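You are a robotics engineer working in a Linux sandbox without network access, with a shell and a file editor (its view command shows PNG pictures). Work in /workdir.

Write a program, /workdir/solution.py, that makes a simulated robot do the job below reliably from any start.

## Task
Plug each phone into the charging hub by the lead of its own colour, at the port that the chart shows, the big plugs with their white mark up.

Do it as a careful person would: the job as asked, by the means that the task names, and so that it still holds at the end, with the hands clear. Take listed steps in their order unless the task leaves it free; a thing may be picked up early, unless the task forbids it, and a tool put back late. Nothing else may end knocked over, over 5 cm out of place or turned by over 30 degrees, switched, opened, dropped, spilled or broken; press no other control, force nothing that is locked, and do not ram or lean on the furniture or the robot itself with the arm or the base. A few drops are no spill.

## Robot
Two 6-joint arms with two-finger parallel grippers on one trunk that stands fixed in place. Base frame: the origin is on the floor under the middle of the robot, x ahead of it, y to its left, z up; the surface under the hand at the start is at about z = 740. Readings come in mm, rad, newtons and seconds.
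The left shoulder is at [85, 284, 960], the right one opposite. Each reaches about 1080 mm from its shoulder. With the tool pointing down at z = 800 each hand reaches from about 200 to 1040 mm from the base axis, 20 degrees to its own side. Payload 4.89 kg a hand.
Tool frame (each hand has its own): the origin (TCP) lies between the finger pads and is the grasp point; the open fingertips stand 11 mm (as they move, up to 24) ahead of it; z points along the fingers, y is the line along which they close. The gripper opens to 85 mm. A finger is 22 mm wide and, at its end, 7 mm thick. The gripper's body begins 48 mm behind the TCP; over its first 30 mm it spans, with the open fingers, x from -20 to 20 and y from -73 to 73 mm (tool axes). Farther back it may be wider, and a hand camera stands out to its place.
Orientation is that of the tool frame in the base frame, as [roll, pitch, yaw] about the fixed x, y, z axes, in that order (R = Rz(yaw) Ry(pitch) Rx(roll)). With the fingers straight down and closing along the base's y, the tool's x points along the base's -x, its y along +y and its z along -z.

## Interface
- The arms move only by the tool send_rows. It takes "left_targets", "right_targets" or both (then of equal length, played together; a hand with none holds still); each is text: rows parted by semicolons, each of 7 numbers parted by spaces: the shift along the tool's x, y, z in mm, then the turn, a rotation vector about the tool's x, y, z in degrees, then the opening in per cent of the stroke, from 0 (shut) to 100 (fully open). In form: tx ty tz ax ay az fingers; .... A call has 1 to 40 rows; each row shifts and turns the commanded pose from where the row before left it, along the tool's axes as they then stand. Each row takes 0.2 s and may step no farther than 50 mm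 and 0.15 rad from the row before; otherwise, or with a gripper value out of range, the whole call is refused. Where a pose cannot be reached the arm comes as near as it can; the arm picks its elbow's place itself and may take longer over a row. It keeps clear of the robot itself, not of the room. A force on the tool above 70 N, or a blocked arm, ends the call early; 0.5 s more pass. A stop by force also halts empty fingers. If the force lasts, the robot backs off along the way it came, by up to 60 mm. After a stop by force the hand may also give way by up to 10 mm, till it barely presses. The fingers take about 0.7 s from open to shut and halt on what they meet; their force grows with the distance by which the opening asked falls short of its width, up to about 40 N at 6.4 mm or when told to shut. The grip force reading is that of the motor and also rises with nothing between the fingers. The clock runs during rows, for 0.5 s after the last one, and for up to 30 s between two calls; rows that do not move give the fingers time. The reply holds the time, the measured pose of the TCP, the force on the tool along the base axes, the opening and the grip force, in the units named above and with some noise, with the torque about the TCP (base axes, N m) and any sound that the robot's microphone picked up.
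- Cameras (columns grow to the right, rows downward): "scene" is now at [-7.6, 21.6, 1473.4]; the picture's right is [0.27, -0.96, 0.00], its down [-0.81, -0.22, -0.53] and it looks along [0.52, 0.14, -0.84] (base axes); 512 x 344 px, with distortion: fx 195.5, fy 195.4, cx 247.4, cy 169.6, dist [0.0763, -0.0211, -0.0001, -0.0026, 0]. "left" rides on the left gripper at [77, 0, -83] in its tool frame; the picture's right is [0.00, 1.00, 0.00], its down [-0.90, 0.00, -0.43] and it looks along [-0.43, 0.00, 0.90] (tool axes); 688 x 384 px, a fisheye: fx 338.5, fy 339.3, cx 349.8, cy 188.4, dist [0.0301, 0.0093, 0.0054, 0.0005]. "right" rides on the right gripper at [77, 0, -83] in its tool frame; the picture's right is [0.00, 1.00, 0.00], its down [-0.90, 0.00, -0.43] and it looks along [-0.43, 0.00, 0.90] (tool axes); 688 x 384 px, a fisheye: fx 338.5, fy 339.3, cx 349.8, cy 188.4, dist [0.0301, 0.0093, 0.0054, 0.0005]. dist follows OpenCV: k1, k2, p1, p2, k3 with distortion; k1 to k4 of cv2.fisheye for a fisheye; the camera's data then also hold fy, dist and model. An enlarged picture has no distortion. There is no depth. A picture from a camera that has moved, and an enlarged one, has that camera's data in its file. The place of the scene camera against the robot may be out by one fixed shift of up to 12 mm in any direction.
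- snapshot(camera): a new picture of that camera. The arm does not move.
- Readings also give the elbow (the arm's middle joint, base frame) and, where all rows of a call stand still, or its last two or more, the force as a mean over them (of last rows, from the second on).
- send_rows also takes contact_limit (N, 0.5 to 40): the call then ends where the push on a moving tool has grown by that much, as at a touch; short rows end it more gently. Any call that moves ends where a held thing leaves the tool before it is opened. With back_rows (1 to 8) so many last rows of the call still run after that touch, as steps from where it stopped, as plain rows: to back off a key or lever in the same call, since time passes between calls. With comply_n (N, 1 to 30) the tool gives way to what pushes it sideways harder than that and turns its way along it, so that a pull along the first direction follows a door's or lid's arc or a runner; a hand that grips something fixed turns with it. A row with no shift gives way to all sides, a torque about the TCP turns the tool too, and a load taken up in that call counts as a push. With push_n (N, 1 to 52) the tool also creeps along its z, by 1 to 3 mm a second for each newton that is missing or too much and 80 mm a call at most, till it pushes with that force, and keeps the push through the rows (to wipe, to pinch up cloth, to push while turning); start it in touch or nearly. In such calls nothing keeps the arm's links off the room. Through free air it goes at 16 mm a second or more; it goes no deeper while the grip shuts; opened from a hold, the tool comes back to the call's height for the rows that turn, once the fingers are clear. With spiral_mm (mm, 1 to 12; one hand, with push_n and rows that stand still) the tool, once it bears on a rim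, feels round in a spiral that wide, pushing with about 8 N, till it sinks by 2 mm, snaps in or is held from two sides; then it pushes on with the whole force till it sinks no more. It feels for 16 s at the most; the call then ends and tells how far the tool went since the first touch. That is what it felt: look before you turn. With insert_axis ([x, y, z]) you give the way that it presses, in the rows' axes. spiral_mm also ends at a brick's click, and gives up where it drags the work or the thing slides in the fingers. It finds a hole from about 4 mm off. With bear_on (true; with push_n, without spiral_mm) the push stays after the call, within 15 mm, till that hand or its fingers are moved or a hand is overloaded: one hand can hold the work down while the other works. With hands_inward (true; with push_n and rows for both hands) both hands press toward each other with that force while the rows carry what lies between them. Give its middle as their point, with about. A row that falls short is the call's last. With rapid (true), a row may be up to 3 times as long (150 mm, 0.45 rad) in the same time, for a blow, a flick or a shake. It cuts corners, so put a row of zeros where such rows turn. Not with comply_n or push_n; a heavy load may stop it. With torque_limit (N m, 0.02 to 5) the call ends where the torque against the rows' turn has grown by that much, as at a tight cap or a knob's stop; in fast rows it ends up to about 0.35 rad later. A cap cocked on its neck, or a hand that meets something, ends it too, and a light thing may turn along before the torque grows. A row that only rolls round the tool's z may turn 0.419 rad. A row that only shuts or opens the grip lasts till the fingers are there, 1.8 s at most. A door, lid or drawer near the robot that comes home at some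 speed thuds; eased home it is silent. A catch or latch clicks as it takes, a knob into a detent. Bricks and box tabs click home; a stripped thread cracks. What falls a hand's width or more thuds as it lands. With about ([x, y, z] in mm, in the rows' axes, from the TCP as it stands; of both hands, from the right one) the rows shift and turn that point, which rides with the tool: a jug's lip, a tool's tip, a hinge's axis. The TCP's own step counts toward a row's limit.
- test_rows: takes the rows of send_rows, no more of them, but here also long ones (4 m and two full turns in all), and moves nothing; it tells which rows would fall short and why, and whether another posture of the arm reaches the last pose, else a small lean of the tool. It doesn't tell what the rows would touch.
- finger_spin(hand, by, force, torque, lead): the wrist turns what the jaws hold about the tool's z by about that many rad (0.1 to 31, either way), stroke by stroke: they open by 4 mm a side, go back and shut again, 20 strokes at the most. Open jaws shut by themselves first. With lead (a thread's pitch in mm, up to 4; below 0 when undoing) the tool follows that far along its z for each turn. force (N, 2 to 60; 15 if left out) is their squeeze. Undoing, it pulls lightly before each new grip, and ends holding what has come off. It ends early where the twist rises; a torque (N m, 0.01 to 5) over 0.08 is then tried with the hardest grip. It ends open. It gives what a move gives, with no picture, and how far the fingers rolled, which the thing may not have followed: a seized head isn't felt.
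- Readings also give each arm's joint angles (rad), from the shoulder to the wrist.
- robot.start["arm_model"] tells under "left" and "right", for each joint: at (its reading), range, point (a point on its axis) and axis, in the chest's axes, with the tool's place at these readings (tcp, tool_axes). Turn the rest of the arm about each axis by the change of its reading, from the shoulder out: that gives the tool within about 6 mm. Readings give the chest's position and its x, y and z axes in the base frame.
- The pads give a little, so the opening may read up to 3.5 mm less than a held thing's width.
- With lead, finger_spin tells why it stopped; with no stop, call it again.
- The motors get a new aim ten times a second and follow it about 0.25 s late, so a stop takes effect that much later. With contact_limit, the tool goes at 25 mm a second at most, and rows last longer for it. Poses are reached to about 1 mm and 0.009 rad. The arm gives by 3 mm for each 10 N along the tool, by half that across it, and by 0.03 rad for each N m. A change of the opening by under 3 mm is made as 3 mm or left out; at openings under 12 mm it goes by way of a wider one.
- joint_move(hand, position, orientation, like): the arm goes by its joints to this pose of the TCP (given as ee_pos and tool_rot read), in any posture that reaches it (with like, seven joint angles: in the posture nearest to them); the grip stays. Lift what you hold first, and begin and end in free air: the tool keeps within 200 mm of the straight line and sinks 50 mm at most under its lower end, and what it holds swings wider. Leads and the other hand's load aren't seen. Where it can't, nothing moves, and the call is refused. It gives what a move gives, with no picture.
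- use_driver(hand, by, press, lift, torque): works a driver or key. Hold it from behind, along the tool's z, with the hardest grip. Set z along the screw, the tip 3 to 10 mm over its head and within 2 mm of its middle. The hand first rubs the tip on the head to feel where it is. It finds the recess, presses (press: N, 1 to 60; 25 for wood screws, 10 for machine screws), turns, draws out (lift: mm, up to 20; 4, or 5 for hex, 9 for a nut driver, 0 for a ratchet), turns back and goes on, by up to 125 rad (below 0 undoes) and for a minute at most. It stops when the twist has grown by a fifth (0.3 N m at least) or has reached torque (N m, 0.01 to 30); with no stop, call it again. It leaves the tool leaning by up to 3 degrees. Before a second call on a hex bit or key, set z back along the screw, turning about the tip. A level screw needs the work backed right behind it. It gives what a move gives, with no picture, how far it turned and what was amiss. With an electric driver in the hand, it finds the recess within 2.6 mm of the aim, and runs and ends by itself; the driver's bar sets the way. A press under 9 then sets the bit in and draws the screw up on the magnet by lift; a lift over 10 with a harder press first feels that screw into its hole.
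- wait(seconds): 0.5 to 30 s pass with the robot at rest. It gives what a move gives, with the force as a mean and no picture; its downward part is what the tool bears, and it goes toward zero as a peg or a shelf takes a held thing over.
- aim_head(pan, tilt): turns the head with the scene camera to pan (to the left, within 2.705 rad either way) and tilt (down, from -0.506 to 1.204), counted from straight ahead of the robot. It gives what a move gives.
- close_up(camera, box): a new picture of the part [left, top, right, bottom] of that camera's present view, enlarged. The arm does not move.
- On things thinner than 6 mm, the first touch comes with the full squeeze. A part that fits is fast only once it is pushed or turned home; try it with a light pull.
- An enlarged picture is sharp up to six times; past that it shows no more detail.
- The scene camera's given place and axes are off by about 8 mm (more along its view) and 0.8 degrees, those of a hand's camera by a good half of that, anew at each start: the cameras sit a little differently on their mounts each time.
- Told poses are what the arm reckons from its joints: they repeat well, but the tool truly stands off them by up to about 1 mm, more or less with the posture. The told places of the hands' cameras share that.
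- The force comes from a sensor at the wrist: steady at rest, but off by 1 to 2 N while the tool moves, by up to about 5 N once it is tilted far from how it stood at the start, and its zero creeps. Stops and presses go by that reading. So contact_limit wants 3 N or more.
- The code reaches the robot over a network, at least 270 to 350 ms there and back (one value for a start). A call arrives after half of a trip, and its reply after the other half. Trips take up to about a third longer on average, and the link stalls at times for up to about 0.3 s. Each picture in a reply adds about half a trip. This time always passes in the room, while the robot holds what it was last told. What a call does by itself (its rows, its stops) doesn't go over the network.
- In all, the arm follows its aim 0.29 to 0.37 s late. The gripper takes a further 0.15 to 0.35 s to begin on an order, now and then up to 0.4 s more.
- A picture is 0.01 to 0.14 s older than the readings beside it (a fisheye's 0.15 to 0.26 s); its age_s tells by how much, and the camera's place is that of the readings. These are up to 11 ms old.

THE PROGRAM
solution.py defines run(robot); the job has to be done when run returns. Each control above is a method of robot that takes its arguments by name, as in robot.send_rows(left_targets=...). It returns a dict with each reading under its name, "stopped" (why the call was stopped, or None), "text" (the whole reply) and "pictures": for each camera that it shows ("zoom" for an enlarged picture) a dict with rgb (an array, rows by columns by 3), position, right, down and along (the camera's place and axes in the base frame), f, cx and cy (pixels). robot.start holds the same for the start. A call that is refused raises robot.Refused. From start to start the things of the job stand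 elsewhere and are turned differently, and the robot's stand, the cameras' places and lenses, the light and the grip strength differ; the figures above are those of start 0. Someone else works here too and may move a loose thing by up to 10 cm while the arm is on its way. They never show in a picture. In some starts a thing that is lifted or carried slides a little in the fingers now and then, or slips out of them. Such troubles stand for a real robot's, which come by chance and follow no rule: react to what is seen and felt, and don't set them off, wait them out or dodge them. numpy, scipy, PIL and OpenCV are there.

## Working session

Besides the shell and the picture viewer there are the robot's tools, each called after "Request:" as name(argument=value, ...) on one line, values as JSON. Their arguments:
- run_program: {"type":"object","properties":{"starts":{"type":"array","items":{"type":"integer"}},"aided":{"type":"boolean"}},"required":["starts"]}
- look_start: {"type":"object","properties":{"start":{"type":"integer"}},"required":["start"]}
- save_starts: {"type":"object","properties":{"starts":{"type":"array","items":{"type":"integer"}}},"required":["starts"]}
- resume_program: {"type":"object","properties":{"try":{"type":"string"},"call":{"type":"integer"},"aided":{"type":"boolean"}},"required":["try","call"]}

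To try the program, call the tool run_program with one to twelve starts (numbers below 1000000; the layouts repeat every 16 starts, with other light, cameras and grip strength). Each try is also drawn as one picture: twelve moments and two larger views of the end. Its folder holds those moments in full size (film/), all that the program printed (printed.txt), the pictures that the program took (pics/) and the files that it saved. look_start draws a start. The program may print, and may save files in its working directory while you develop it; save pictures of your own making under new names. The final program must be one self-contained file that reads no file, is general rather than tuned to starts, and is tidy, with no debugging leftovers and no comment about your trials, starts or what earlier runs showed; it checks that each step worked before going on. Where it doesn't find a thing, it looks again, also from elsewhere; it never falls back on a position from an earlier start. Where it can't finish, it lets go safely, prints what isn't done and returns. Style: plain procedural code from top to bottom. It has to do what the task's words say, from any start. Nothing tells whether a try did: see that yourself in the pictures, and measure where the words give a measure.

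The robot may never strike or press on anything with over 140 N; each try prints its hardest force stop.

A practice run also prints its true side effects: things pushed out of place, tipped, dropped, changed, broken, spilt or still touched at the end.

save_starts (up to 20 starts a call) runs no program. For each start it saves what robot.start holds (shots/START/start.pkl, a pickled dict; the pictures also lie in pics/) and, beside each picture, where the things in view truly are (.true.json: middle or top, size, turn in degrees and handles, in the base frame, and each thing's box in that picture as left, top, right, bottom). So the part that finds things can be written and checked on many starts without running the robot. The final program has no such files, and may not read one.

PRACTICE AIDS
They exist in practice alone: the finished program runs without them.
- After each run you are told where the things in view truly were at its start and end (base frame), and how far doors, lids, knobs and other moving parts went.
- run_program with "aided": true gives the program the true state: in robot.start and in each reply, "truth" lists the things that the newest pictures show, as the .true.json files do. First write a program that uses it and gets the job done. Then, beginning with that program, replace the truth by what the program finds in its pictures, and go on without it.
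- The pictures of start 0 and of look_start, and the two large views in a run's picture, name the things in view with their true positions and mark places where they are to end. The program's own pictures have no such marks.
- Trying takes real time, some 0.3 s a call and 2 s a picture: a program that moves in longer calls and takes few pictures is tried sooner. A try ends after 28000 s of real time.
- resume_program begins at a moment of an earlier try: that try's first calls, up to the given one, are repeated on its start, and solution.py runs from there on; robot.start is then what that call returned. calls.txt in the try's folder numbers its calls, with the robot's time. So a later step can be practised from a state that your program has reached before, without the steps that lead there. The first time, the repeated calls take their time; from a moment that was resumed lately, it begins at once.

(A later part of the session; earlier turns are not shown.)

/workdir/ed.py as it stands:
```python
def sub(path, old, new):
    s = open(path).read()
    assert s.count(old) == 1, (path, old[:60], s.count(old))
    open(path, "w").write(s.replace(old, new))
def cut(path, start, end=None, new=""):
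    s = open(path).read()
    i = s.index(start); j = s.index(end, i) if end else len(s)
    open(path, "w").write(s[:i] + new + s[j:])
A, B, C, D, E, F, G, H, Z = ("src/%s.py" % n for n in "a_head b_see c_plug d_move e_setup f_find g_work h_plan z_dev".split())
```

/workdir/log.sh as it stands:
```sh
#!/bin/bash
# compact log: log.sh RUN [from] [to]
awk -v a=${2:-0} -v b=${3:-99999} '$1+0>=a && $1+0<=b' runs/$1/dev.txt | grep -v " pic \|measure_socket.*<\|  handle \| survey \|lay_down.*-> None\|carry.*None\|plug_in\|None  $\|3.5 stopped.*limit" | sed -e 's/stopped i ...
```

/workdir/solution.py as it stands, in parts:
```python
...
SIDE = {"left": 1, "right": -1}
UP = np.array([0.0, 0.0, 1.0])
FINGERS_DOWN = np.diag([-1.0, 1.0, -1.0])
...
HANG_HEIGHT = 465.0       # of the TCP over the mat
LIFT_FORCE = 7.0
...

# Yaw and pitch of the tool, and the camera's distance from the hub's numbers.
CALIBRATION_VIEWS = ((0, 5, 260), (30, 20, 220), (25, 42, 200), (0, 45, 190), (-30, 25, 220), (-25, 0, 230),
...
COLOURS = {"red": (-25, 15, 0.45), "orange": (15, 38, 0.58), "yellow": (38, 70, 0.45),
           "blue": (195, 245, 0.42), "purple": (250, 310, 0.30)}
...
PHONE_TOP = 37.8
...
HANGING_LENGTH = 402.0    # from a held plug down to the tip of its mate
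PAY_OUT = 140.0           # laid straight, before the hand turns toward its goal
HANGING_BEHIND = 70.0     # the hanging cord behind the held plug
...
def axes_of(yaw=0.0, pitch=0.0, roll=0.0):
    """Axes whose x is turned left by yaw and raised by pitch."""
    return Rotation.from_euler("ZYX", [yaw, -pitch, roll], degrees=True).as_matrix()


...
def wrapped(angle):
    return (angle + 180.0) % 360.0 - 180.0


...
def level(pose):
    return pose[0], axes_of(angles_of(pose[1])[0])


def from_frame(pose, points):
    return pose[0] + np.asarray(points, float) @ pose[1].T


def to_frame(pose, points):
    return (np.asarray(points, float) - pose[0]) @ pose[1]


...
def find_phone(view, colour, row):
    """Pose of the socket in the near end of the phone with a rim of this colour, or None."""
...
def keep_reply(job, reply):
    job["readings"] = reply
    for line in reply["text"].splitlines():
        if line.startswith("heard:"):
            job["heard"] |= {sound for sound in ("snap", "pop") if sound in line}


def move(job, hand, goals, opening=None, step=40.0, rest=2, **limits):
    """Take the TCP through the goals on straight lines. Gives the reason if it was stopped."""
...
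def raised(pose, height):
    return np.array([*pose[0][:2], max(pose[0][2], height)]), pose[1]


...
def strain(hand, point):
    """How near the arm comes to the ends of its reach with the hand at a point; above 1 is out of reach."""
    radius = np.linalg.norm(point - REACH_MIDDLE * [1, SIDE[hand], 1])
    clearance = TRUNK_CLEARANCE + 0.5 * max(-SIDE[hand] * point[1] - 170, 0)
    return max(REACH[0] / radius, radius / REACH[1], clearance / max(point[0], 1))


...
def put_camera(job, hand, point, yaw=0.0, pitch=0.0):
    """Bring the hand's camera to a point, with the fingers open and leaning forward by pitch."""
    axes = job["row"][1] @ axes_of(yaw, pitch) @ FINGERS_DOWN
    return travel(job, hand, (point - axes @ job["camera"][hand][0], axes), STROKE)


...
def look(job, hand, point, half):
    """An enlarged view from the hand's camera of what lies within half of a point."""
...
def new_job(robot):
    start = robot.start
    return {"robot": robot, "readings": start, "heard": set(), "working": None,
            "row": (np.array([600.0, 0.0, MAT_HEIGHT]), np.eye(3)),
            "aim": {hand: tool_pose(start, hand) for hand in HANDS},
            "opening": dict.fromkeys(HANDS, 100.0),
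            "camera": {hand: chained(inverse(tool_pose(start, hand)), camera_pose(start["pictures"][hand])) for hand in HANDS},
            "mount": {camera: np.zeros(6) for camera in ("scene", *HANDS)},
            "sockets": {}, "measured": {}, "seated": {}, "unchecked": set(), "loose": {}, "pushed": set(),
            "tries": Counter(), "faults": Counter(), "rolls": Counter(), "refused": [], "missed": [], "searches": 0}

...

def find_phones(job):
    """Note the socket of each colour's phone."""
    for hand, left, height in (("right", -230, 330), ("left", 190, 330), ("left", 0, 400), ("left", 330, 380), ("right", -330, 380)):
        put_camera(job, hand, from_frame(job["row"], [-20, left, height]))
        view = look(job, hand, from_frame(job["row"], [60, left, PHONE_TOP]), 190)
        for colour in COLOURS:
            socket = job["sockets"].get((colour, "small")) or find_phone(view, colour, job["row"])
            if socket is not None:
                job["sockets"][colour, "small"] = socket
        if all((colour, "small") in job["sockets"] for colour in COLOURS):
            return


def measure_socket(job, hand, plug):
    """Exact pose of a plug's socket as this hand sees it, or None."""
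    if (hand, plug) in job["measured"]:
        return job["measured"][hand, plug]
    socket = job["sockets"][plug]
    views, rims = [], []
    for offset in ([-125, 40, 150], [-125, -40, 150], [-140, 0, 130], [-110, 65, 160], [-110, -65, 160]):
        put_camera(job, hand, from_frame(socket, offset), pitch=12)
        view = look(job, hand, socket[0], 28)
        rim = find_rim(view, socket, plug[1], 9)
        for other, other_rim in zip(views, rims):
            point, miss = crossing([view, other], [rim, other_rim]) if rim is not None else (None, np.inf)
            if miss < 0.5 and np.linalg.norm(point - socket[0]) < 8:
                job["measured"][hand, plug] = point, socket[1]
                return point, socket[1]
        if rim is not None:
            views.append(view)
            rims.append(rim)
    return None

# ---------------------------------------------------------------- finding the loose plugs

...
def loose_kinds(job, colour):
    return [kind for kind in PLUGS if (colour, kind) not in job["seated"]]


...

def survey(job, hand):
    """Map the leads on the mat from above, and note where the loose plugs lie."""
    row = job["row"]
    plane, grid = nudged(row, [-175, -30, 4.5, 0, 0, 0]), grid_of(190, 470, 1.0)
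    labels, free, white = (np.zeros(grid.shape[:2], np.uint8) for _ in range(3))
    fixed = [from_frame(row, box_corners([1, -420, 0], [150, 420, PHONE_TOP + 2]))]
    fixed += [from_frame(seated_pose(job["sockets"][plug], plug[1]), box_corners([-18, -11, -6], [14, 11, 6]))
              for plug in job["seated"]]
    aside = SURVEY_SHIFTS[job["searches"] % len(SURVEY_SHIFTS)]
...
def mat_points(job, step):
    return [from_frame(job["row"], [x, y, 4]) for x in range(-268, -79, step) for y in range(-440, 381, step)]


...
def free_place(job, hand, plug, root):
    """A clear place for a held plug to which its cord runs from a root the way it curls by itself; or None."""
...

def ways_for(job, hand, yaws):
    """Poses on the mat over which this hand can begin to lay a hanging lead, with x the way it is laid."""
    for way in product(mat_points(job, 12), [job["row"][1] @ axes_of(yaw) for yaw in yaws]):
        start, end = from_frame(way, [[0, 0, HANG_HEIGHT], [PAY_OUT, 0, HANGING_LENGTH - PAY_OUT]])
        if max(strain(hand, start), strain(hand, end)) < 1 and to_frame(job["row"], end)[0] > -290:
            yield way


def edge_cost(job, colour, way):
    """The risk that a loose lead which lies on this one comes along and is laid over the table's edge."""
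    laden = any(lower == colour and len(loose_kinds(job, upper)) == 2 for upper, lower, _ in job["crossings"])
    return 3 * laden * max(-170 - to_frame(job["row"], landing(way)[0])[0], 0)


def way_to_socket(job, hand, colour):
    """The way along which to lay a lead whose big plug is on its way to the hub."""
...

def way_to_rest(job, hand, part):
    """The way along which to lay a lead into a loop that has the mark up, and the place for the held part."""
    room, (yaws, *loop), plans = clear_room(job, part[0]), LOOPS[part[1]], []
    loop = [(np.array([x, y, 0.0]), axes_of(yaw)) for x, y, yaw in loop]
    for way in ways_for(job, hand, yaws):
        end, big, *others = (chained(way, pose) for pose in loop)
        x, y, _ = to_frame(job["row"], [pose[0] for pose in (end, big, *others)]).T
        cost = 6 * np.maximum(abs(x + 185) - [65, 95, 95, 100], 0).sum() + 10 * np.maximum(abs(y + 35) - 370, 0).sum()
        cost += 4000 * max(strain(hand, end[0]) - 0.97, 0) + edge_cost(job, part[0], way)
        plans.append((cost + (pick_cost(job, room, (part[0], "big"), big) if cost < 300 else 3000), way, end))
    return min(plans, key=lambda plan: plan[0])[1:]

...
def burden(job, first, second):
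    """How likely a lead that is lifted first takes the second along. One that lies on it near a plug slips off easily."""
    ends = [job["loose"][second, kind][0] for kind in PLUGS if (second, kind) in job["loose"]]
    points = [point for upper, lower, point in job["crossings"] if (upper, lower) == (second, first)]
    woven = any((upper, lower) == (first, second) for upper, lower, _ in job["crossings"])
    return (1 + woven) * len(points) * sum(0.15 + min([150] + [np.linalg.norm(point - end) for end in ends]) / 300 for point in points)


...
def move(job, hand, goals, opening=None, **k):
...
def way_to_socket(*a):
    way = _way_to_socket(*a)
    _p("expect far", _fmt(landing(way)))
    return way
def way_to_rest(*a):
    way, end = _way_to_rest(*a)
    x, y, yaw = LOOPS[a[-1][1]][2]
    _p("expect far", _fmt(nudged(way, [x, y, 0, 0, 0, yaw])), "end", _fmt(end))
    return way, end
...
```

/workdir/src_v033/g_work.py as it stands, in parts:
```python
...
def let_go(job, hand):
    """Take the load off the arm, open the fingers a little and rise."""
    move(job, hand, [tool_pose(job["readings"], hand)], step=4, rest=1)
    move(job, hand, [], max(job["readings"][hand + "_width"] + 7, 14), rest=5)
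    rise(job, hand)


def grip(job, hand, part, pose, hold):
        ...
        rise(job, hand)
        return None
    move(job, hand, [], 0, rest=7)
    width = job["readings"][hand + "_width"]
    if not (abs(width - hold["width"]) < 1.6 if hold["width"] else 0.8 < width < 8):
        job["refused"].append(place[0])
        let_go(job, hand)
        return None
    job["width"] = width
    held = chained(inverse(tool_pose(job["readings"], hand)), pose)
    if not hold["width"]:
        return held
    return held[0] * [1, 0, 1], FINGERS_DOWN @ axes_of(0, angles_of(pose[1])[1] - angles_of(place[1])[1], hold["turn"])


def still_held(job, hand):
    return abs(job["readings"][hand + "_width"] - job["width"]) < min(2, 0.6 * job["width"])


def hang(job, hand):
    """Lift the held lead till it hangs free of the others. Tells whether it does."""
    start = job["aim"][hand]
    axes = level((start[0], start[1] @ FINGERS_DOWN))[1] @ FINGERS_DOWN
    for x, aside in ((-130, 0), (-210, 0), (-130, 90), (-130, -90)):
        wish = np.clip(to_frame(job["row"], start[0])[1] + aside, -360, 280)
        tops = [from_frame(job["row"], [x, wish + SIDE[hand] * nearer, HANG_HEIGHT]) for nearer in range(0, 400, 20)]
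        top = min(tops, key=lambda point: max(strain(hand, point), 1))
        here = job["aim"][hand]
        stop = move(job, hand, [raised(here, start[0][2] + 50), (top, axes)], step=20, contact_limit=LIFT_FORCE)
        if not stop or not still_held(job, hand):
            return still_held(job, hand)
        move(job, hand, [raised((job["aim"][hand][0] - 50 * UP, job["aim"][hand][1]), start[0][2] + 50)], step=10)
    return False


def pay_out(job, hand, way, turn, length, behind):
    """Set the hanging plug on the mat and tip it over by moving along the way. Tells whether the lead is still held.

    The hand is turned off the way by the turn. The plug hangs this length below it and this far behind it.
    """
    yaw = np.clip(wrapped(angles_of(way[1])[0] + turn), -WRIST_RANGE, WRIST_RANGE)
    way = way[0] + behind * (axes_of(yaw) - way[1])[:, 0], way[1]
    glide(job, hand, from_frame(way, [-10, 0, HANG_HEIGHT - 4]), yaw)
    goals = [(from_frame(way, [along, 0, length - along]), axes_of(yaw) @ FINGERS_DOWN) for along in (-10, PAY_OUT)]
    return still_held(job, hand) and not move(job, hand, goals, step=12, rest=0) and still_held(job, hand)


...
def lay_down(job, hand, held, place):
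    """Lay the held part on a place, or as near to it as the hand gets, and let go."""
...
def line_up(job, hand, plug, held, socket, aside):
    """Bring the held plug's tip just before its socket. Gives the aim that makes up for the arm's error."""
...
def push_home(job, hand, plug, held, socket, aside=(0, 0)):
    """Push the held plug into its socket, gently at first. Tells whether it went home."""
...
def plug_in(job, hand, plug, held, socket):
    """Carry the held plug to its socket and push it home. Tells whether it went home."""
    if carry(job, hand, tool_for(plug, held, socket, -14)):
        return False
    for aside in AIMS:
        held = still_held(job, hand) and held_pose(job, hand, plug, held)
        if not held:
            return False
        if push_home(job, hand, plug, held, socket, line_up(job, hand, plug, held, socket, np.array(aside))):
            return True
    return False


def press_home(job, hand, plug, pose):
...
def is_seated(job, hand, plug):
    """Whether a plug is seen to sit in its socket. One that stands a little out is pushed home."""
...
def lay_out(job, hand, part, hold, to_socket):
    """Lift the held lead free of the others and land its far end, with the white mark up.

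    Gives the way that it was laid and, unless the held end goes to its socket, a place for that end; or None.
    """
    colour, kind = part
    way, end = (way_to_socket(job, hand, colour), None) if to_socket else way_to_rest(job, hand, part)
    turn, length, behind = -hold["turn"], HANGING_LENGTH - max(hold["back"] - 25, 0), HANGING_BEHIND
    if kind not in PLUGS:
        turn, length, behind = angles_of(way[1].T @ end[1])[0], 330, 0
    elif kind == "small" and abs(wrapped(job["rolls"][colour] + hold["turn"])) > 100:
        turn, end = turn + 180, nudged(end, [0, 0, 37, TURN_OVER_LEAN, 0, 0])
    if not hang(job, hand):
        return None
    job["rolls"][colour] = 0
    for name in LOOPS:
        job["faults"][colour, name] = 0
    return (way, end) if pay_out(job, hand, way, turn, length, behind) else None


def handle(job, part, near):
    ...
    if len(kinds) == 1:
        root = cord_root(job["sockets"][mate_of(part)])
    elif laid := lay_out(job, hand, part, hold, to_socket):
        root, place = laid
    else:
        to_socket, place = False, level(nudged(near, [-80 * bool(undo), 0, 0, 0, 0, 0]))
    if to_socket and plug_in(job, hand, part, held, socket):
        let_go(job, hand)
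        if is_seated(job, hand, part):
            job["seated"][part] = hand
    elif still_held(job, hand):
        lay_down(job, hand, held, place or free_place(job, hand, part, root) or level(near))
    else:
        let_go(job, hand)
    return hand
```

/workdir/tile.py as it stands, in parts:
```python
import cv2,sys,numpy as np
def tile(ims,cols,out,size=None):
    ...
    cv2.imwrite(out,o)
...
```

```bash
cd /workdir && python3 steps.py $(ls runs | grep ^034 | tr '\n' ',' | sed 's/,$//') | grep -v "h(b2 rdy) \(far\[[-0-9 ]*\] \)\?pushT IN$" | cut -c1-200
```

```text
== 034_start1009
87 m0 blu.s [-137 201 10] L:s z2 8 0 -1 h(b2 rdy) far[-258 -99 -90] lay[-106 -65 -75]
185 m1 yel.s [-126 -380 0] R:s z4 0 0 1 h(b2 rdy) far[-202 -313 -60] lay[-87 -208 -45]
390 m3 blu.s [-273 -10 -160] L:s z5 -164 -15 0 h(b-12) lay[-258 -90 -102]
537 m5 ora.b [-80 -8 -20] R:b z4 -22 0 0 h(b-2) far[-110 275 20] STOP(hand): the held thing left the tool; the) NOHANG
586 m6 ora.b [-76 -10 -20] R:b z5 -23 0 0 h(b37 bo50) far[-110 275 20] lay[-110 275 20]
972 m10 red.s [-250 -68 -90] L:s z2 -88 0 0 h(b2 rdy) pushT PRESS(red small) h(b2 rdy bo22) IN
1276 m13 pur.b [-74 -153 -10] R:b z5 -4 0 0 h(b16 bo26) far[-110 275 20] lay[-110 275 20]
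== 034_start1014
79 m0 blu.s [-81 204 -20] L:s z2 -16 -1 2 h(b2 rdy) far[-241 -226 -75] NOPAY lay[-81 204 -20]
184 m1 yel.s [-86 -421 10] R:s z5 8 0 2 h(b2 rdy) far[-241 -226 -75] lay[-103 -154 -60]
270 m2 yel.b [-113 -147 -60] R:s z12 -64 10 9
293 m3 yel.b [-236 -219 -90] R:b z5 -87 1 0 h(b2 t180)
312 m4 yel.s [-114 -150 -70] R:s z12 -64 10 10 h(b53 bo50) far[-241 210 75] lay[-103 138 60]
571 m7 blu.b [-196 -111 -80] R:b z5 -76 0 -180 h(b2 t-180)
595 m8 blu.s [-96 227 50] L:s z4 52 4 -4 h(b2 rdy) far[-166 104 45] lay[-82 -27 30]
783 m10 blu.s [-208 -152 -90] R:s z6 -91 3 5 h(b2 rdy) pushF pushT IN
865 m11 ora.b [-109 7 0] R:b z6 -4 0 0 h(b2 rdy) far[-210 -219 -90] LIFTSTOP LIFTSTOP LIFTSTOP LIFTSTOP NOHANG lay[-109 7 0]
944 m12 ora.b [-107 8 -20] R:b z7 -14 -5 0 h(b2 rdy) far[-210 -219 -90] LIFTSTOP LIFTSTOP LIFTSTOP LIFTSTOP NOHANG lay[-107 8 -20]
1016 m13 ora.s [-135 -45 -20] R:s z5 -23 0 0 h(b-7) far[-241 -186 75] LIFTSTOP LIFTSTOP POP lay[-103 -258 60] UNSEATED(blu.s) PRESS(blue big) h(b2 rdy)
1168 m14 blu.s [-99 -117 -50] R:s z16 -52 22 34 h(b-7 t90) NOGRIP
1206 m15 blu.s [-99 -117 -50] R:s z16 -53 22 35 h(b-16 t90) NOGRIP
1243 m16 blu.s [-99 -117 -50] R:s z15 -53 22 36 h(b29 bo48) lay[-198 -140 -73]
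1296 m17 blu.b [-13 72 0] L:b z30 -1 0 0 h(b2 rdy) POP far[-228 -99 -105] pushT IN
1756 m22 red.b [-123 129 0] R:b z6 0 0 0 h(b2 rdy) far[-210 -183 -90] LIFTSTOP pushT IN
1860 m23 red.s [-183 -181 -70] R:s z5 -65 0 -12 h(b2 rdy) STOP(hand): the held thing left the tool; the) CARRYSTOP
1908 m24 red.s [-166 -172 -50] R:s z6 -51 0 -16 h(b2 rdy bo19) pushT IN
1980 m25 blu.s [-145 -101 -50] R:s z6 -51 5 4 h(b-12) lay[-218 -130 -78] CARRYSTOP POP
2026 m26 blu.s [-161 -112 -60] R:s z6 -61 8 4 h(b61 c0 bo50) lay[-218 -160 -74] UNSEATED(ora.s) PRESS(orange big) h(b2 rdy)
== 034_start1021
75 m0 blu.s [-99 83 0] L:s z3 -4 0 -2 h(b2 rdy) far[-241 -286 -75] lay[-103 -214 -60] CARRYSTOP CARRYSTOP
180 m1 yel.s [-72 -369 -10] R:s z5 -14 0 2 h(b2 rdy) far[-246 21 -90] lay[-94 55 -75]
776 m8 yel.b [-259 40 -140] L:b z4 -136 -2 0 h(b2 rdy) far[-98 227 20] lay[-98 227 20]
1058 m11 red.b [-106 130 -30] L:b z3 -29 0 0 h(b2 rdy bo11) far[-210 -183 -90] pushT IN
== 034_start142
== 034_start144
245 m2 red.b [-113 145 10] L:b z3 7 -2 0 h(b-2) far[-110 -61 20] lay[-110 -61 20]
== 034_start146
922 m9 pur.s [-207 -288 -90] R:s z4 -89 0 0 h(b2 rdy) pushF pushT IN
== 034_start154
599 m6 pur.b [-138 -115 0] R:b z4 2 0 0 h(b2 rdy) far[-145 -322 -75] LIFTSTOP LIFTSTOP LIFTSTOP LIFTSTOP POP NOHANG lay[-138 -115 0] UNSEATED(ora.s) PRESS(orange big) h(b2 rdy)
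== 034_start160
241 m2 red.b [-113 147 10] L:b z4 7 -2 0 h(b-2) far[-110 -61 20] lay[-110 -61 20]
== 034_start170
74 m0 ora.b [-63 -2 0] R:b z5 -2 0 0 h(b2 rdy) far[-89 -261 -55] STOP(hand): the held thing left the tool; the) NOHANG
120 m1 ora.b [-63 -3 0] R:b z5 -2 0 0 h(b2 rdy) far[-89 -261 -55] pushT PRESS(orange big) h(b2 rdy) IN
826 m9 pur.b [-142 -113 0] R:b z5 3 0 0 h(b37 bo50) far[-98 -73 20] lay[-98 -73 20]
== 034_start2001Traceback (most recent call last):
  File "/workdir/steps.py", line 13, in <module>
    m=re.search(r"\(\((\w+) (\w+)\) <\[(.*?)\] \[(.*?)\]",s); cur=[t,"%d m%s %s.%s [%s %s]"%(t,sv,m[1][:3],m[2][0],num(m[3]).rsplit(" ",1)[0],num(m[4]).split()[0])]; out.append(cur)
                                                                                                  ~^^^
TypeError: 'NoneType' object is not subscriptable
```

```bash
cd /workdir && sed -i 's/m=re.search(r"\\(\\((\\w+) (\\w+)\\) <\\\[(.\*?)\\\] \\\[(.\*?)\\\]",s); cur/m=re.search(r"\\(\\((\\w+) ([\\w ]+)\\) <\\[(.*?)\\] \\[(.*?)\\]",s); cur/' steps.py && cat > an.sh <<'E'
#!/bin/bash
python3 steps.py $(ls runs | grep "^$1" | tr '\n' ',' | sed 's/,$//') | grep -v "h(b2 rdy) \(far\[[-0-9 ]*\] \)\?pushT IN$" | sed 's/STOP(hand): the held thing left the tool; the)/SLIP/' | cut -c1-200
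E
chmod +x an.sh; ./an.sh 034_start20; python3 tile.py 4 480 runs/034_start1014/map_{08,09,10,11,12,13,14,17,18,22,23,24,25,26,27,28}.png
```

```text
== 034_start2001
77 m0 blu.c [-304 272 55] h(b29) far[-84 193 -75] lay[-173 335 15]
168 m1 yel.c [-195 -376 2] h(b29) far[-258 -94 90] NOPAY THUD
685 m7 ora.s [-91 -246 -50] R:s z4 -48 -2 1 h(b2 rdy) pushF pushT IN
1037 m11 yel.s [-150 -58 60] L:s z2 58 0 -2 h(b49 bo50) lay[-218 -240 -77]
1095 m12 yel.s [-203 -223 -40] L:s z2 -45 -2 1 h(b2 rdy) pushF pushT IN
== 034_start2006
76 m0 blu.c [-210 336 36] h(b29) far[-176 -277 -105] lay[-183 -109 -15]
163 m1 yel.c [-202 -436 0] h(b29 c5) far[-212 -257 105] lay[-123 -399 15]
== 034_start2013
77 m0 blu.c [-211 186 6] h(b29) far[-156 -59 -75] lay[-245 83 15]
163 m1 yel.c [-242 -311 -92] h(b29) far[-248 -233 105] lay[-159 -375 15]
424 m4 blu.b [-140 -15 -50] R:b z8 -47 -3 3 h(b33 bo50) far[-98 203 20] lay[-98 203 20]
797 m8 blu.s [-217 -108 -90] L:s z3 -88 0 0 h(b2 rdy) pushF pushF pushF pushT IN
```

View /workdir/v/a.png

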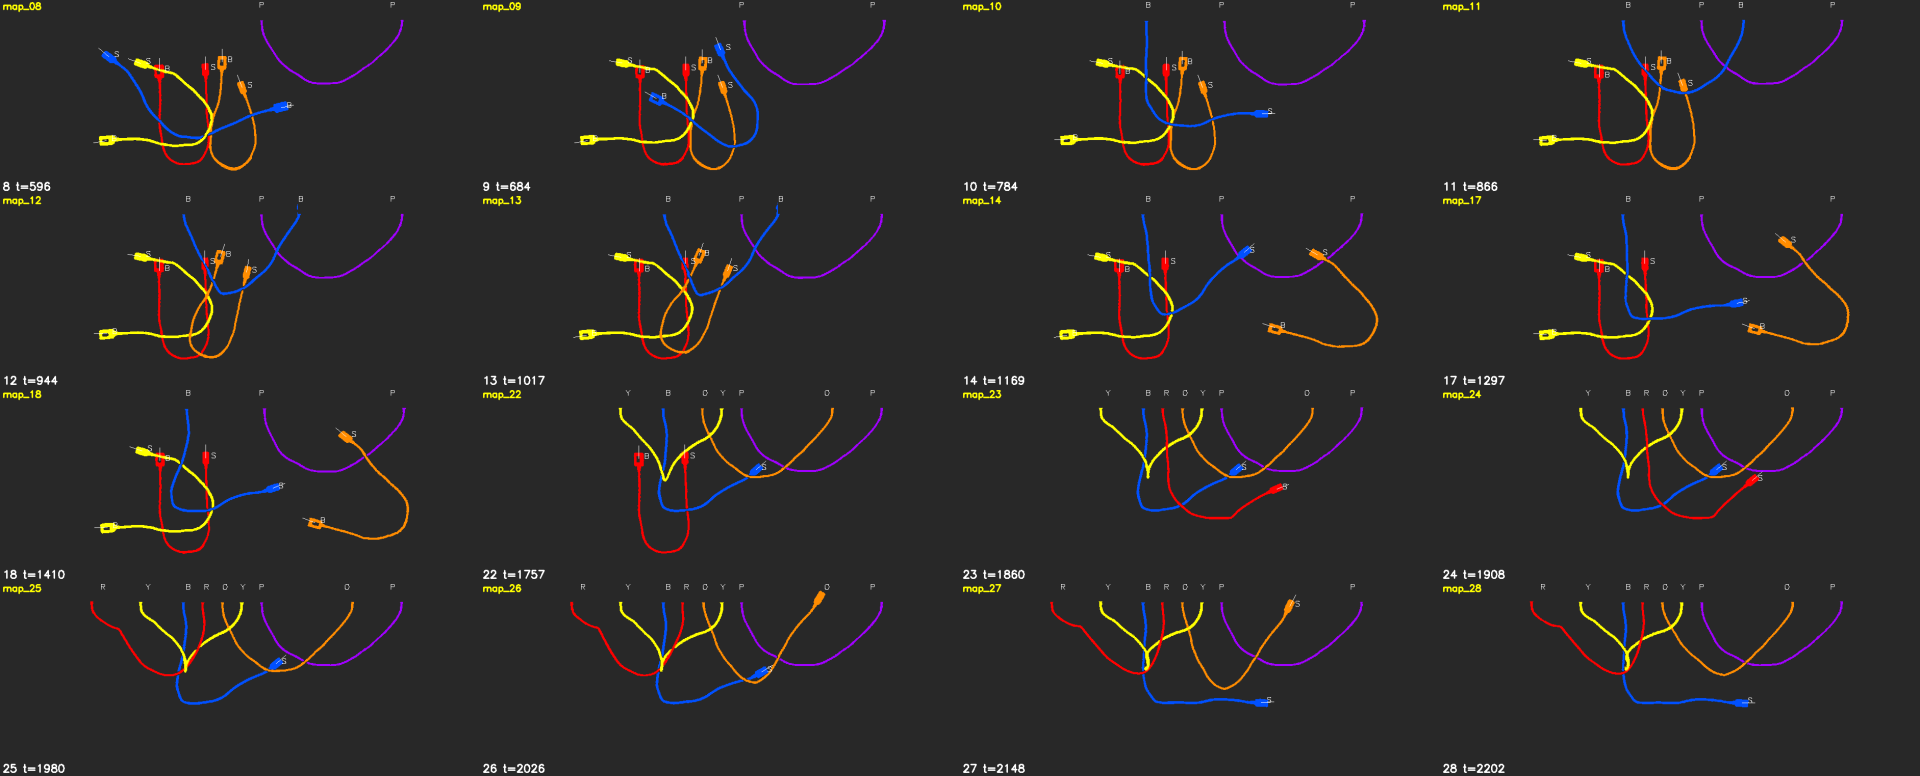

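```bash
cd /workdir && ./log.sh 034_start154 620 700 170 | grep -v "pic\|can_reach"; ./log.sh 034_start1014 885 945 170 | grep -v "pic\|can_reach"; ./log.sh 034_start1014 1775 1830 170 | grep -v "pic\|can_reach"; grep -l "7.0 .*limit" runs/0{17,18,22,34}*/dev.txt; python3 tile.py 3 640 runs/034_start154/map_0{6,7,8}.png runs/022_start90/map_0{2,3,4}.png
```

```text
 628.6 grip R -> <[-1.3 -0 19.7] [0 -0 0]>
 629.8 expect far <[-145 -322 4] [-75.3 -0 0]>
 635.9 mv r [-137 -112.4 129.8] err [-7 1.1 -335.2] F [4 2.2 -3.3] w 16.8 7.0 r7: limit 
 641.7 mv r [-144.1 -113.1 123.7] err [65.9 -0 -341.3] F [4.1 0.8 -2.6] w 16.8 7.0 r4: limit 
 647.5 mv r [-144 -103.1 122.4] err [-14.4 -79.6 -342.6] F [0.5 0.5 -0.4] w 16.8 7.0 r5: limit 
 664.0 mv r [-132.9 -180.4 378.9] err [-2.8 23.1 -86.1] F [1.3 2.3 -4.1] w 16.8 7.0 r18: limit ['heard: pop']
 666.6 hang (right) -> False
 666.6 >> lay_down (right <[-1.3 -0 19.7] [0 -0 0]> <[-138 -115 4.5] [-0.3 -0 0]>)
 697.7 see_in_socket R -> None
 697.7 is_seated R -> False
 897.1 grip R -> <[-1.8 -0 19.3] [0 -0 0]>
 898.2 expect far <[-210 -218.9 4] [-89.9 -0 0]>
 905.5 mv r [-113.5 5.1 155.2] err [16.5 0.1 -309.8] F [2 0.6 -3.4] w 16.9 7.0 r8: limit 
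 911.4 mv r [-124.4 4.9 148.5] err [85.6 -0 -316.5] F [2.2 1.4 -3] w 16.9 7.0 r4: limit 
 917.5 mv r [-125.1 17.5 150.2] err [5.1 -77.6 -314.8] F [2.1 -0.8 -2.5] w 16.9 7.0 r5: limit 
 924.1 mv r [-125.2 1 156.4] err [4.6 85.9 -308.6] F [3.6 0.2 -4.4] w 16.9 7.0 r5: limit 
 926.7 hang (right) -> False
 926.7 >> lay_down (right <[-1.8 -0 19.3] [0 -0 0]> <[-109 7 4.5] [0.1 -0 0]>)
 944.2 crossings b/r y/r o/r o/r y/r o/r b/o b/o o/y o/y b/p
 944.2 >> handle ((orange big) <[-107 8 4.5] [-19.9 -0 0]>)
1786.7 grip R -> <[-2 0 19.4] [0 -0 0]>
1787.8 expect far <[-210 -182.9 4] [-89.9 -0 0]>
1800.6 mv r [-129.2 127 293.9] err [0.8 -0.6 -171.1] F [0.5 -0.4 -0.8] w 16.9 7.0 r15: limit 
1814.1 hang (right) -> True
1824.6 pay_out (right) -> True
runs/017_start29/dev.txt
runs/022_start34/dev.txt
runs/022_start43/dev.txt
runs/022_start68/dev.txt
runs/022_start85/dev.txt
runs/022_start90/dev.txt
runs/034_start1014/dev.txt
runs/034_start1021/dev.txt
runs/034_start146/dev.txt
runs/034_start154/dev.txt
runs/034_start160/dev.txt
runs/034_start170/dev.txt
runs/034_start2013/dev.txt
```

View /workdir/v/a.png

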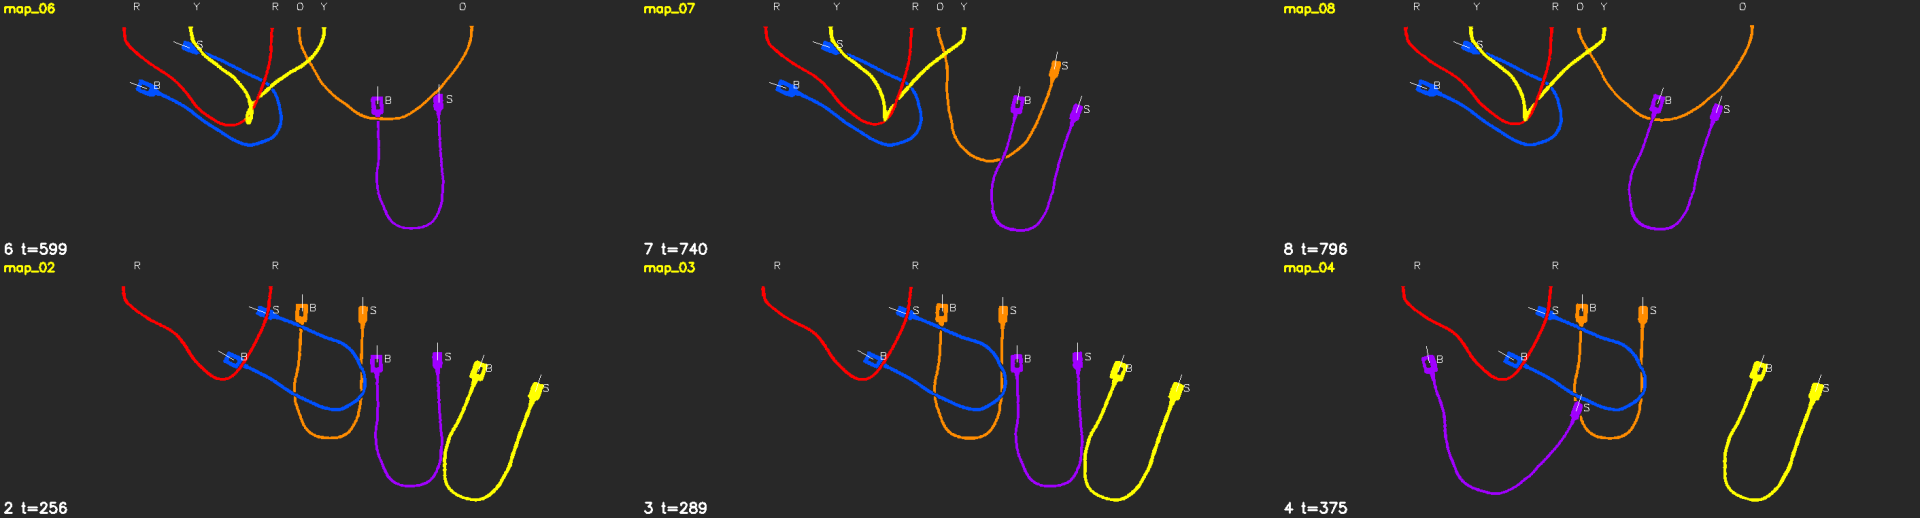

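```bash
cd /workdir && grep "crossings" runs/034_start154/dev.txt | sed -n 7p; ./log.sh 034_start1014 110 150 190 | grep -v "pic\|can_reach"; echo; ./log.sh 034_start2001 195 240 190 | grep -v "pic\|can_reach"; echo;  ./log.sh 034_start2013 797 900 170 | grep -v "pic\|can_reach"
```

```text
 599.0 crossings y/r y/o r/y y/b r/b y/b o/p
 110.9 grip L -> <[-2.5 0 22.4] [0 -0 0]>
 112.0 expect far <[-241 -226 4] [-74.9 -0 0]> end <[-103 -154 4] [-59.9 -0 0]>
 131.4 hang (left) -> True
 138.0 mv l [-252 -251.1 464] err [15.9 62.9 -1] F [0.5 -0.4 -0.9] w 13.3 None out of reach 
 139.3 mv l [-255.1 -259 456.4] err [13.1 -95 190.4] F [-0.2 0.3 -0.3] w 13.3 None out of reach 
 139.3 pay_out (left) -> False
 139.3 >> lay_down (left <[-2.5 0 22.4] [0 -0 0]> <[-81 204 4.5] [-19.9 -0 0]>)

 212.8 hang (right) -> True
 227.0 pay_out (right) -> False
 230.7 heard ['heard: thud']
 235.7 crossings b/r y/o y/o y/o
 235.7 >> handle ((purple big) <[-74 -148 4.5] [0.4 -0 0]>)

 797.8 crossings b/r p/y p/y o/p
 797.8 >> handle ((blue small) <[-217 -108 4.5] [-89.6 -0 0]>)
 814.5 inspect (left blue) -> (small <[-215.8 -107.8 2.7] [-88 0.1 0.5]> )
 814.5 hold -> {pose:<[-215.8 -105.3 2.7] [-88 0.1 0]>, op:20.03, width:13.00, turn:0, back:2.50, ready:True, clutter:0.00, back_out:0.00}
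 831.0 grip L -> <[-2.6 -0 21.4] [0 -0 0]>
 844.8 held_pose L -> <[-2.9 0.8 21.5] [0 0.3 0]>
 851.1 mv l [-21.3 -151.4 53.1] err [-13.6 -0.6 -0.3] F [-1.9 -0.7 0.3] w 13.2 14 r8: limit 
 854.1 mv l [-21 -151.5 53.5] err [-17.5 -0.8 0.1] F [-4.5 -0.7 0.7] w 12.7 26 r10: limit 
 856.8 push_home L -> False
 856.8 held_pose L -> <[-2.9 1.1 21.7] [0 0.8 0]>
 863.1 mv l [-21.3 -151.4 54.7] err [-13.8 -0.4 0.2] F [-1.1 -0.4 0.5] w 12.7 14 r8: limit 
 865.7 push_home L -> False
 865.7 held_pose L -> <[-3 1 21.9] [0 0.7 0]>
 872.1 mv l [-21.3 -151.6 52.9] err [-13.7 -0.7 0.4] F [-1.5 -1.4 0.3] w 12.7 14 r8: limit 
 874.6 push_home L -> False
 874.6 held_pose L -> <[-3.2 0.3 21.8] [0 0.1 0]>
 881.5 mv l [-17.9 -149.6 53] err [-9.9 -0.6 -0.9] F [0.7 -0.1 -0.9] w 12.7 14 r11: limit 
 885.0 mv l [-14.7 -149.4 53.3] err [-10.9 -0.4 -0.6] F [-1.8 -1 0.2] w 12.7 26 r13: limit ['heard: snap']
 885.0 push_home L -> True
 895.1 see_in_socket L -> (<[-12.3 -148.6 31.4] [-0.9 0.2 -0.2]> 0.00)
 895.1 is_seated L -> True
 899.1 crossings b/o p/y p/y b/p o/p
 899.1 >> handle ((red big) <[-136 123 4.5] [0.4 -0 0]>)
```

```bash
cd /workdir && ./log.sh 034_start2001 168 213 190 | grep -v "pic\|can_reach"; awk '$0 ~ / 2[0-3][0-9]\.[0-9]/' runs/034_start2001/calls.txt | head -14 | cut -c1-200; python3 tile.py 3 640 runs/034_start2001/map_0{1,2,3}.png
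```

```text
 168.0 crossings b/r
 168.0 >> handle ((yellow cord to small) <[-195.1 -375.6 2.5] [1.9 -0 0]>)
 178.3 hold -> {pose:<[-224.1 -379.5 2.5] [12.3 -0 0]>, op:14.00, width:None, turn:0, back:29, ready:False, clutter:0.00, back_out:0.00}
 191.9 grip (right (yellow cord to small)) -> <[0.6 0.1 21.3] [0.2 -0.1 -0]>
 193.0 expect far <[-258 -94 4] [90.4 -0 0]> end <[-208 -254 4] [0.4 -0 0]>
 212.8 hang (right) -> True
81 212.8 s send_rows
82 220.2 s send_rows
83 227.0 s send_rows
84 228.3 s send_rows
85 230.7 s send_rows
86 232.2 s send_rows
87 233.4 s send_rows
88 235.7 s send_rows
89 236.1 s close_up
90 236.8 s close_up
91 237.6 s close_up
```

View /workdir/v/a.png

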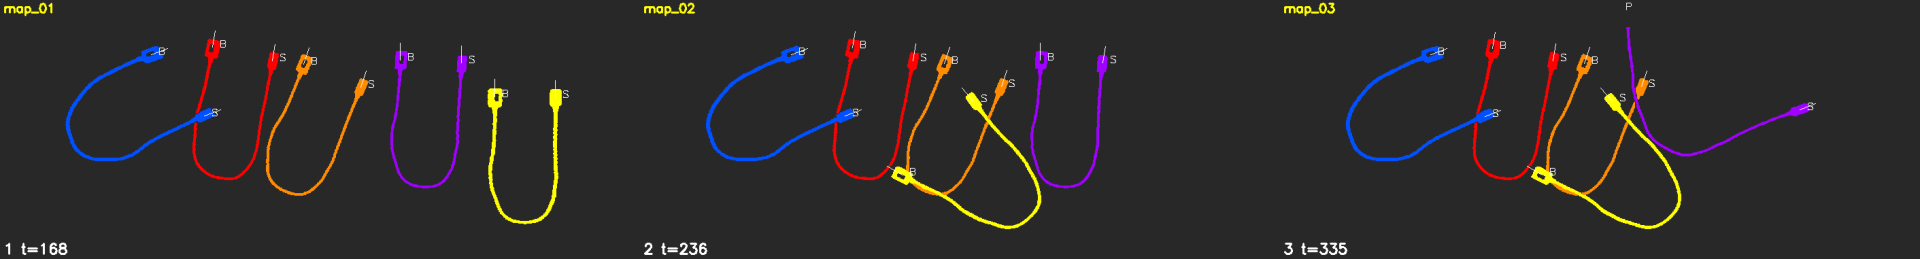

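```bash
cd /workdir && cat > t_push.py <<'E'
import glob,re,numpy as np
rows=[]
for f in sorted(glob.glob('runs/0*_start*/dev.txt')):
    r=int(f[5:8])
    if r not in (17,22,34) and r<35: continue
    cur=None
    for l in open(f):
        if '>> handle' in l: cur=[]; 
        m=re.search(r'held_pose \((\w+) \((\w+) (\w+)\)\) -> <\[(.*?)\] \[(.*?)\]',l)
        if m and cur is not None: h=(m[1],m[2],m[3],np.array(m[4].split(),float),np.array(m[5].split(),float)); first=None
        m=re.search(r'mv \w \[(.*?)\] err.* (14|26|38) ',l)
        if m and cur is not None:
            last=np.array(m[1].split(),float)
            if first is None: first=last
        m=re.search(r'push_home .* -> (\w+)',l)
        if m and cur is not None:
            cur.append((h,first,last,m[1]=='True'))
            if m[1]=='True': rows.append((f,cur)); cur=[]
print(len(rows))
for kind in('big','small'):
  for hand in ('left','right'):
    R=[c for f,c in rows if c[0][0][2]==kind and c[0][0][0]==hand]
    y=np.array([c[0][0][3][1] for c in R]); n=np.array([len(c) for c in R])
    d=np.array([c[-1][2]-c[-1][1] for c in R])
    print(kind,hand,len(R),'retries',(n>1).sum(),'y mean %.2f sd %.2f'%(y.mean(),y.std()),'slide',d.mean(0).round(2),d.std(0).round(2))
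for f,c in rows:
    if len(c)>1: print(f[5:-8],c[0][0][:3],[ (x[0][3].tolist(),float(x[0][4][1])) for x in c][0],'first',c[0][1],'end',c[-1][2],len(c))
E
python3 t_push.py
```

```text
246
big left 53 retries 1 y mean 0.08 sd 0.55 slide [ 3.09 -0.02  0.14] [2.02 0.18 0.17]
big right 69 retries 2 y mean -0.14 sd 0.77 slide [3.06 0.03 0.13] [2.25 0.14 0.2 ]
small left 31 retries 2 y mean 0.24 sd 0.55 slide [ 2.28 -0.01  0.08] [1.86 0.2  0.13]
small right 93 retries 6 y mean -0.11 sd 0.83 slide [ 3.15 -0.05  0.09] [1.87 0.22 0.2 ]
022_start30 ('right', 'orange', 'big') ([-2.0, -0.3, 19.7], -0.2) first [-23.9   1.1  51.8] end [-14.6   0.6  52.1] 2
022_start39 ('left', 'blue', 'big') ([-1.7, 0.1, 20.9], -0.0) first [-22.8  71.1  51.7] end [-13.8  71.1  52.1] 2
022_start41 ('right', 'orange', 'small') ([-1.4, -1.0, 19.7], 0.5) first [ -19.  -238.    52.6] end [ -12.9 -239.    52.5] 2
022_start43 ('right', 'yellow', 'small') ([-1.6, -0.9, 20.9], 0.4) first [-19.4 150.8  53.1] end [-12.7 151.2  55. ] 2
022_start54 ('right', 'yellow', 'small') ([-1.9, -0.6, 20.4], 0.9) first [-18.8 152.5  53.2] end [-12.8 151.6  53.4] 2
022_start90 ('right', 'yellow', 'big') ([-1.4, 0.9, 19.1], 0.1) first [-23.7 -37.1  51.1] end [-14.1 -36.3  51.4] 2
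034_start1014 ('right', 'blue', 'small') ([-2.9, 0.4, 18.7], 0.6) first [ -22.7 -150.1   51.7] end [ -14.4 -150.2   52.1] 2
034_start146 ('right', 'purple', 'small') ([-3.1, 0.7, 19.8], 0.4) first [ -20.9 -330.3   52.2] end [ -13.2 -330.1   52.6] 2
034_start2001 ('right', 'orange', 'small') ([-2.8, 0.1, 19.2], 0.1) first [ -24.  -239.5   49.7] end [ -15.2 -240.    51.6] 2
034_start2001 ('left', 'yellow', 'small') ([-1.9, -0.7, 22.3], 0.0) first [-20.3 149.2  52.4] end [-12.3 149.4  52.5] 2
034_start2013 ('left', 'blue', 'small') ([-2.9, 0.8, 21.5], 0.3) first [ -21.3 -151.4   53.1] end [ -14.7 -149.4   53.3] 4
```

```bash
cd /workdir && python3 - <<'E'
from ed import *
cut(G, 'def still_held(job, hand):', 'def pay_out(', '''def still_held(job, hand):
    """Whether the fingers hold what they took. A cord is too thin to tell that by their opening."""
    return not job["lost"] and (not job["width"] or abs(job["readings"][hand + "_width"] - job["width"]) < 2)


def hang(job, hand, covered):
    """Lift the held lead till it hangs free of the others. Tells whether it does.

    One that is covered by a plugged cord is first drawn forward, so that that cord slides off its stiff end.
    """
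    start = job["aim"][hand]
    heading = level((start[0], start[1] @ FINGERS_DOWN))[1]
    _, y, z = to_frame(job["row"], start[0])
    forward = np.clip(to_frame(job["row"], start[0] + 100 * heading[:, 0]), [-230, -380, z + 70], [-40, 330, z + 70])
    lifts = [([], -130, y), ([from_frame(job["row"], forward)], *forward[:2]), ([], -210, y)]
    for by_way_of, x, y in lifts[covered:] + lifts[:covered]:
        tops = [from_frame(job["row"], [x, np.clip(y, -360, 280) + SIDE[hand] * nearer, HANG_HEIGHT]) for nearer in range(0, 400, 20)]
        top = min(tops, key=lambda point: max(strain(hand, point), 1))
        goals = [raised(job["aim"][hand], start[0][2] + 50)] + [(point, heading @ FINGERS_DOWN) for point in (*by_way_of, top)]
        if not move(job, hand, goals, step=20, contact_limit=LIFT_FORCE) or not still_held(job, hand):
            return still_held(job, hand)
        move(job, hand, [raised((job["aim"][hand][0] - 80 * UP, job["aim"][hand][1]), start[0][2] + 50)], step=10)
    return False


''')
sub(G, '''    job["width"] = width
    held =''', '''    job["width"], job["lost"] = hold["width"] and width, False
    held =''')
sub(D, '''    job["readings"] = reply
''', '''    job["readings"] = reply
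    job["lost"] |= "left the tool" in (reply["stopped"] or "")
''')
sub(D, '"heard": set(), "working": None,', '"heard": set(), "working": None, "lost": False,')
sub(G, '''    way, end = (way_to_socket(job, hand, colour), None) if to_socket else way_to_rest(job, hand, part)
    turn, length''', '''    over = kind == "small" and abs(wrapped(job["rolls"][colour] + hold["turn"])) > 100
    way, end = (way_to_socket(job, hand, colour), None) if to_socket else way_to_rest(job, hand, part, over or hold["turn"])
    turn, length''')
sub(G, '''    elif kind == "small" and abs(wrapped(job["rolls"][colour] + hold["turn"])) > 100:
''', '''    elif over:
''')
sub(G, '''    if not hang(job, hand):''', '''    if not hang(job, hand, any(len(loose_kinds(job, upper)) < 2 for upper in lying_on(job, colour))):''')
sub(F, '''def edge_cost(job, colour, way):
    """The risk that a loose lead which lies on this one comes along and is laid over the table's edge."""
    laden = any(lower == colour and len(loose_kinds(job, upper)) == 2 for upper, lower, _ in job["crossings"])
''', '''def edge_cost(job, colour, way):
    """The risk that a loose lead which lies on this one comes along and is laid over the table's edge."""
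    laden = any(len(loose_kinds(job, upper)) == 2 for upper in lying_on(job, colour))
''')
sub(F, '''def survey(job, hand):''', '''def lying_on(job, colour):
    return {upper for upper, lower, _ in job["crossings"] if lower == colour}


def survey(job, hand):''')
sub(H, '''    woven = any((upper, lower) == (first, second) for upper, lower, _ in job["crossings"])
''', '''    woven = first in lying_on(job, second)
''')
cut(F, 'def ways_for(', 'def edge_cost(', '''def ways_for(job, hand, yaws, turned=False):
    """Poses on the mat over which this hand can begin to lay a hanging lead, with x the way it is laid.

    A hand that is turned off the way begins farther back.
    """
    begin = -2 * HANGING_BEHIND if turned else 0
    for way in product(mat_points(job, 12), [job["row"][1] @ axes_of(yaw) for yaw in yaws]):
        ends = from_frame(way, [[begin, 0, HANG_HEIGHT], [PAY_OUT, 0, HANGING_LENGTH - PAY_OUT]])
        if max(strain(hand, point) for point in ends) < 1 and to_frame(job["row"], ends)[:, 0].min() > -290:
            yield way


''')
sub(F, 'def way_to_rest(job, hand, part):', 'def way_to_rest(job, hand, part, turned):')
sub(F, 'for way in ways_for(job, hand, yaws):', 'for way in ways_for(job, hand, yaws, turned):')
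sub(Z, 'LOOPS[a[-1][1]][2]', 'LOOPS[a[2][1]][2]')
sub(G, '''        if is_seated(job, hand, part):
            job["seated"][part] = hand
    elif still_held(job, hand):
        lay_down(job, hand, held, place or free_place(job, hand, part, root) or level(near))
    else:
        let_go(job, hand)
    return hand''', '''        if is_seated(job, hand, part):
            job["seated"][part] = hand
    else:
        lay_down(job, hand, held, place or free_place(job, hand, part, root) or level(near))
    return hand''')
sub(G, '''        if push_home(job, hand, plug, held, socket, line_up(job, hand, plug, held, socket, np.array(aside))):
            return True
    return False''', '''        if push_home(job, hand, plug, held, socket, line_up(job, hand, plug, held, socket, np.array(aside))):
            return True
    del job["measured"][hand, plug]
    job["faults"][hand, plug] += 1
    return False''')
cut(E, 'def find_phones(job):', 'def measure_socket(', '''def find_phones(job, colours):
    """Note the sockets of the phones of these colours."""
    for hand, left, height in PHONE_VIEWS:
        put_camera(job, hand, from_frame(job["row"], [-20, left, height]))
        view = look(job, hand, from_frame(job["row"], [60, left, PHONE_TOP]), 190)
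        sockets = {colour: find_phone(view, colour, job["row"]) for colour in colours}
        job["sockets"].update({(colour, "small"): socket for colour, socket in sockets.items() if socket})
        colours = [colour for colour in colours if not sockets[colour]]
        if not colours:
            return


''')
sub(E, '''            rims.append(rim)
    return None''', '''            rims.append(rim)
    if plug[1] == "small":
        find_phones(job, [plug[0]])
    return None''')
sub(H, 'find_phones(job)', 'find_phones(job, COLOURS)')
sub(A, '''# Yaw and pitch of the tool, and''', '''# Hand, and its camera's y and z in the row frame.
PHONE_VIEWS = (("right", -230, 330), ("left", 190, 330), ("left", 0, 400), ("left", 330, 380), ("right", -330, 380))

# Yaw and pitch of the tool, and''')
E
./build.sh; python3 -m pyflakes solution.py 2>/dev/null | head; grep -n "def handle" -A34 src/g_work.py | tail -16
```

```text
1604 solution.py
270-            job["seated"][part] = undo
271-        return hand
272-    to_socket, place = socket is not None and hold["ready"], None
273-    if len(kinds) == 1:
274-        root = cord_root(job["sockets"][mate_of(part)])
275-    elif laid := lay_out(job, hand, part, hold, to_socket):
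276-        root, place = laid
277-    else:
278-        to_socket, place = False, level(nudged(near, [-80 * bool(undo), 0, 0, 0, 0, 0]))
279-    if to_socket and plug_in(job, hand, part, held, socket):
280-        let_go(job, hand)
281-        if is_seated(job, hand, part):
282-            job["seated"][part] = hand
283-    else:
284-        lay_down(job, hand, held, place or free_place(job, hand, part, root) or level(near))
285-    return hand
```

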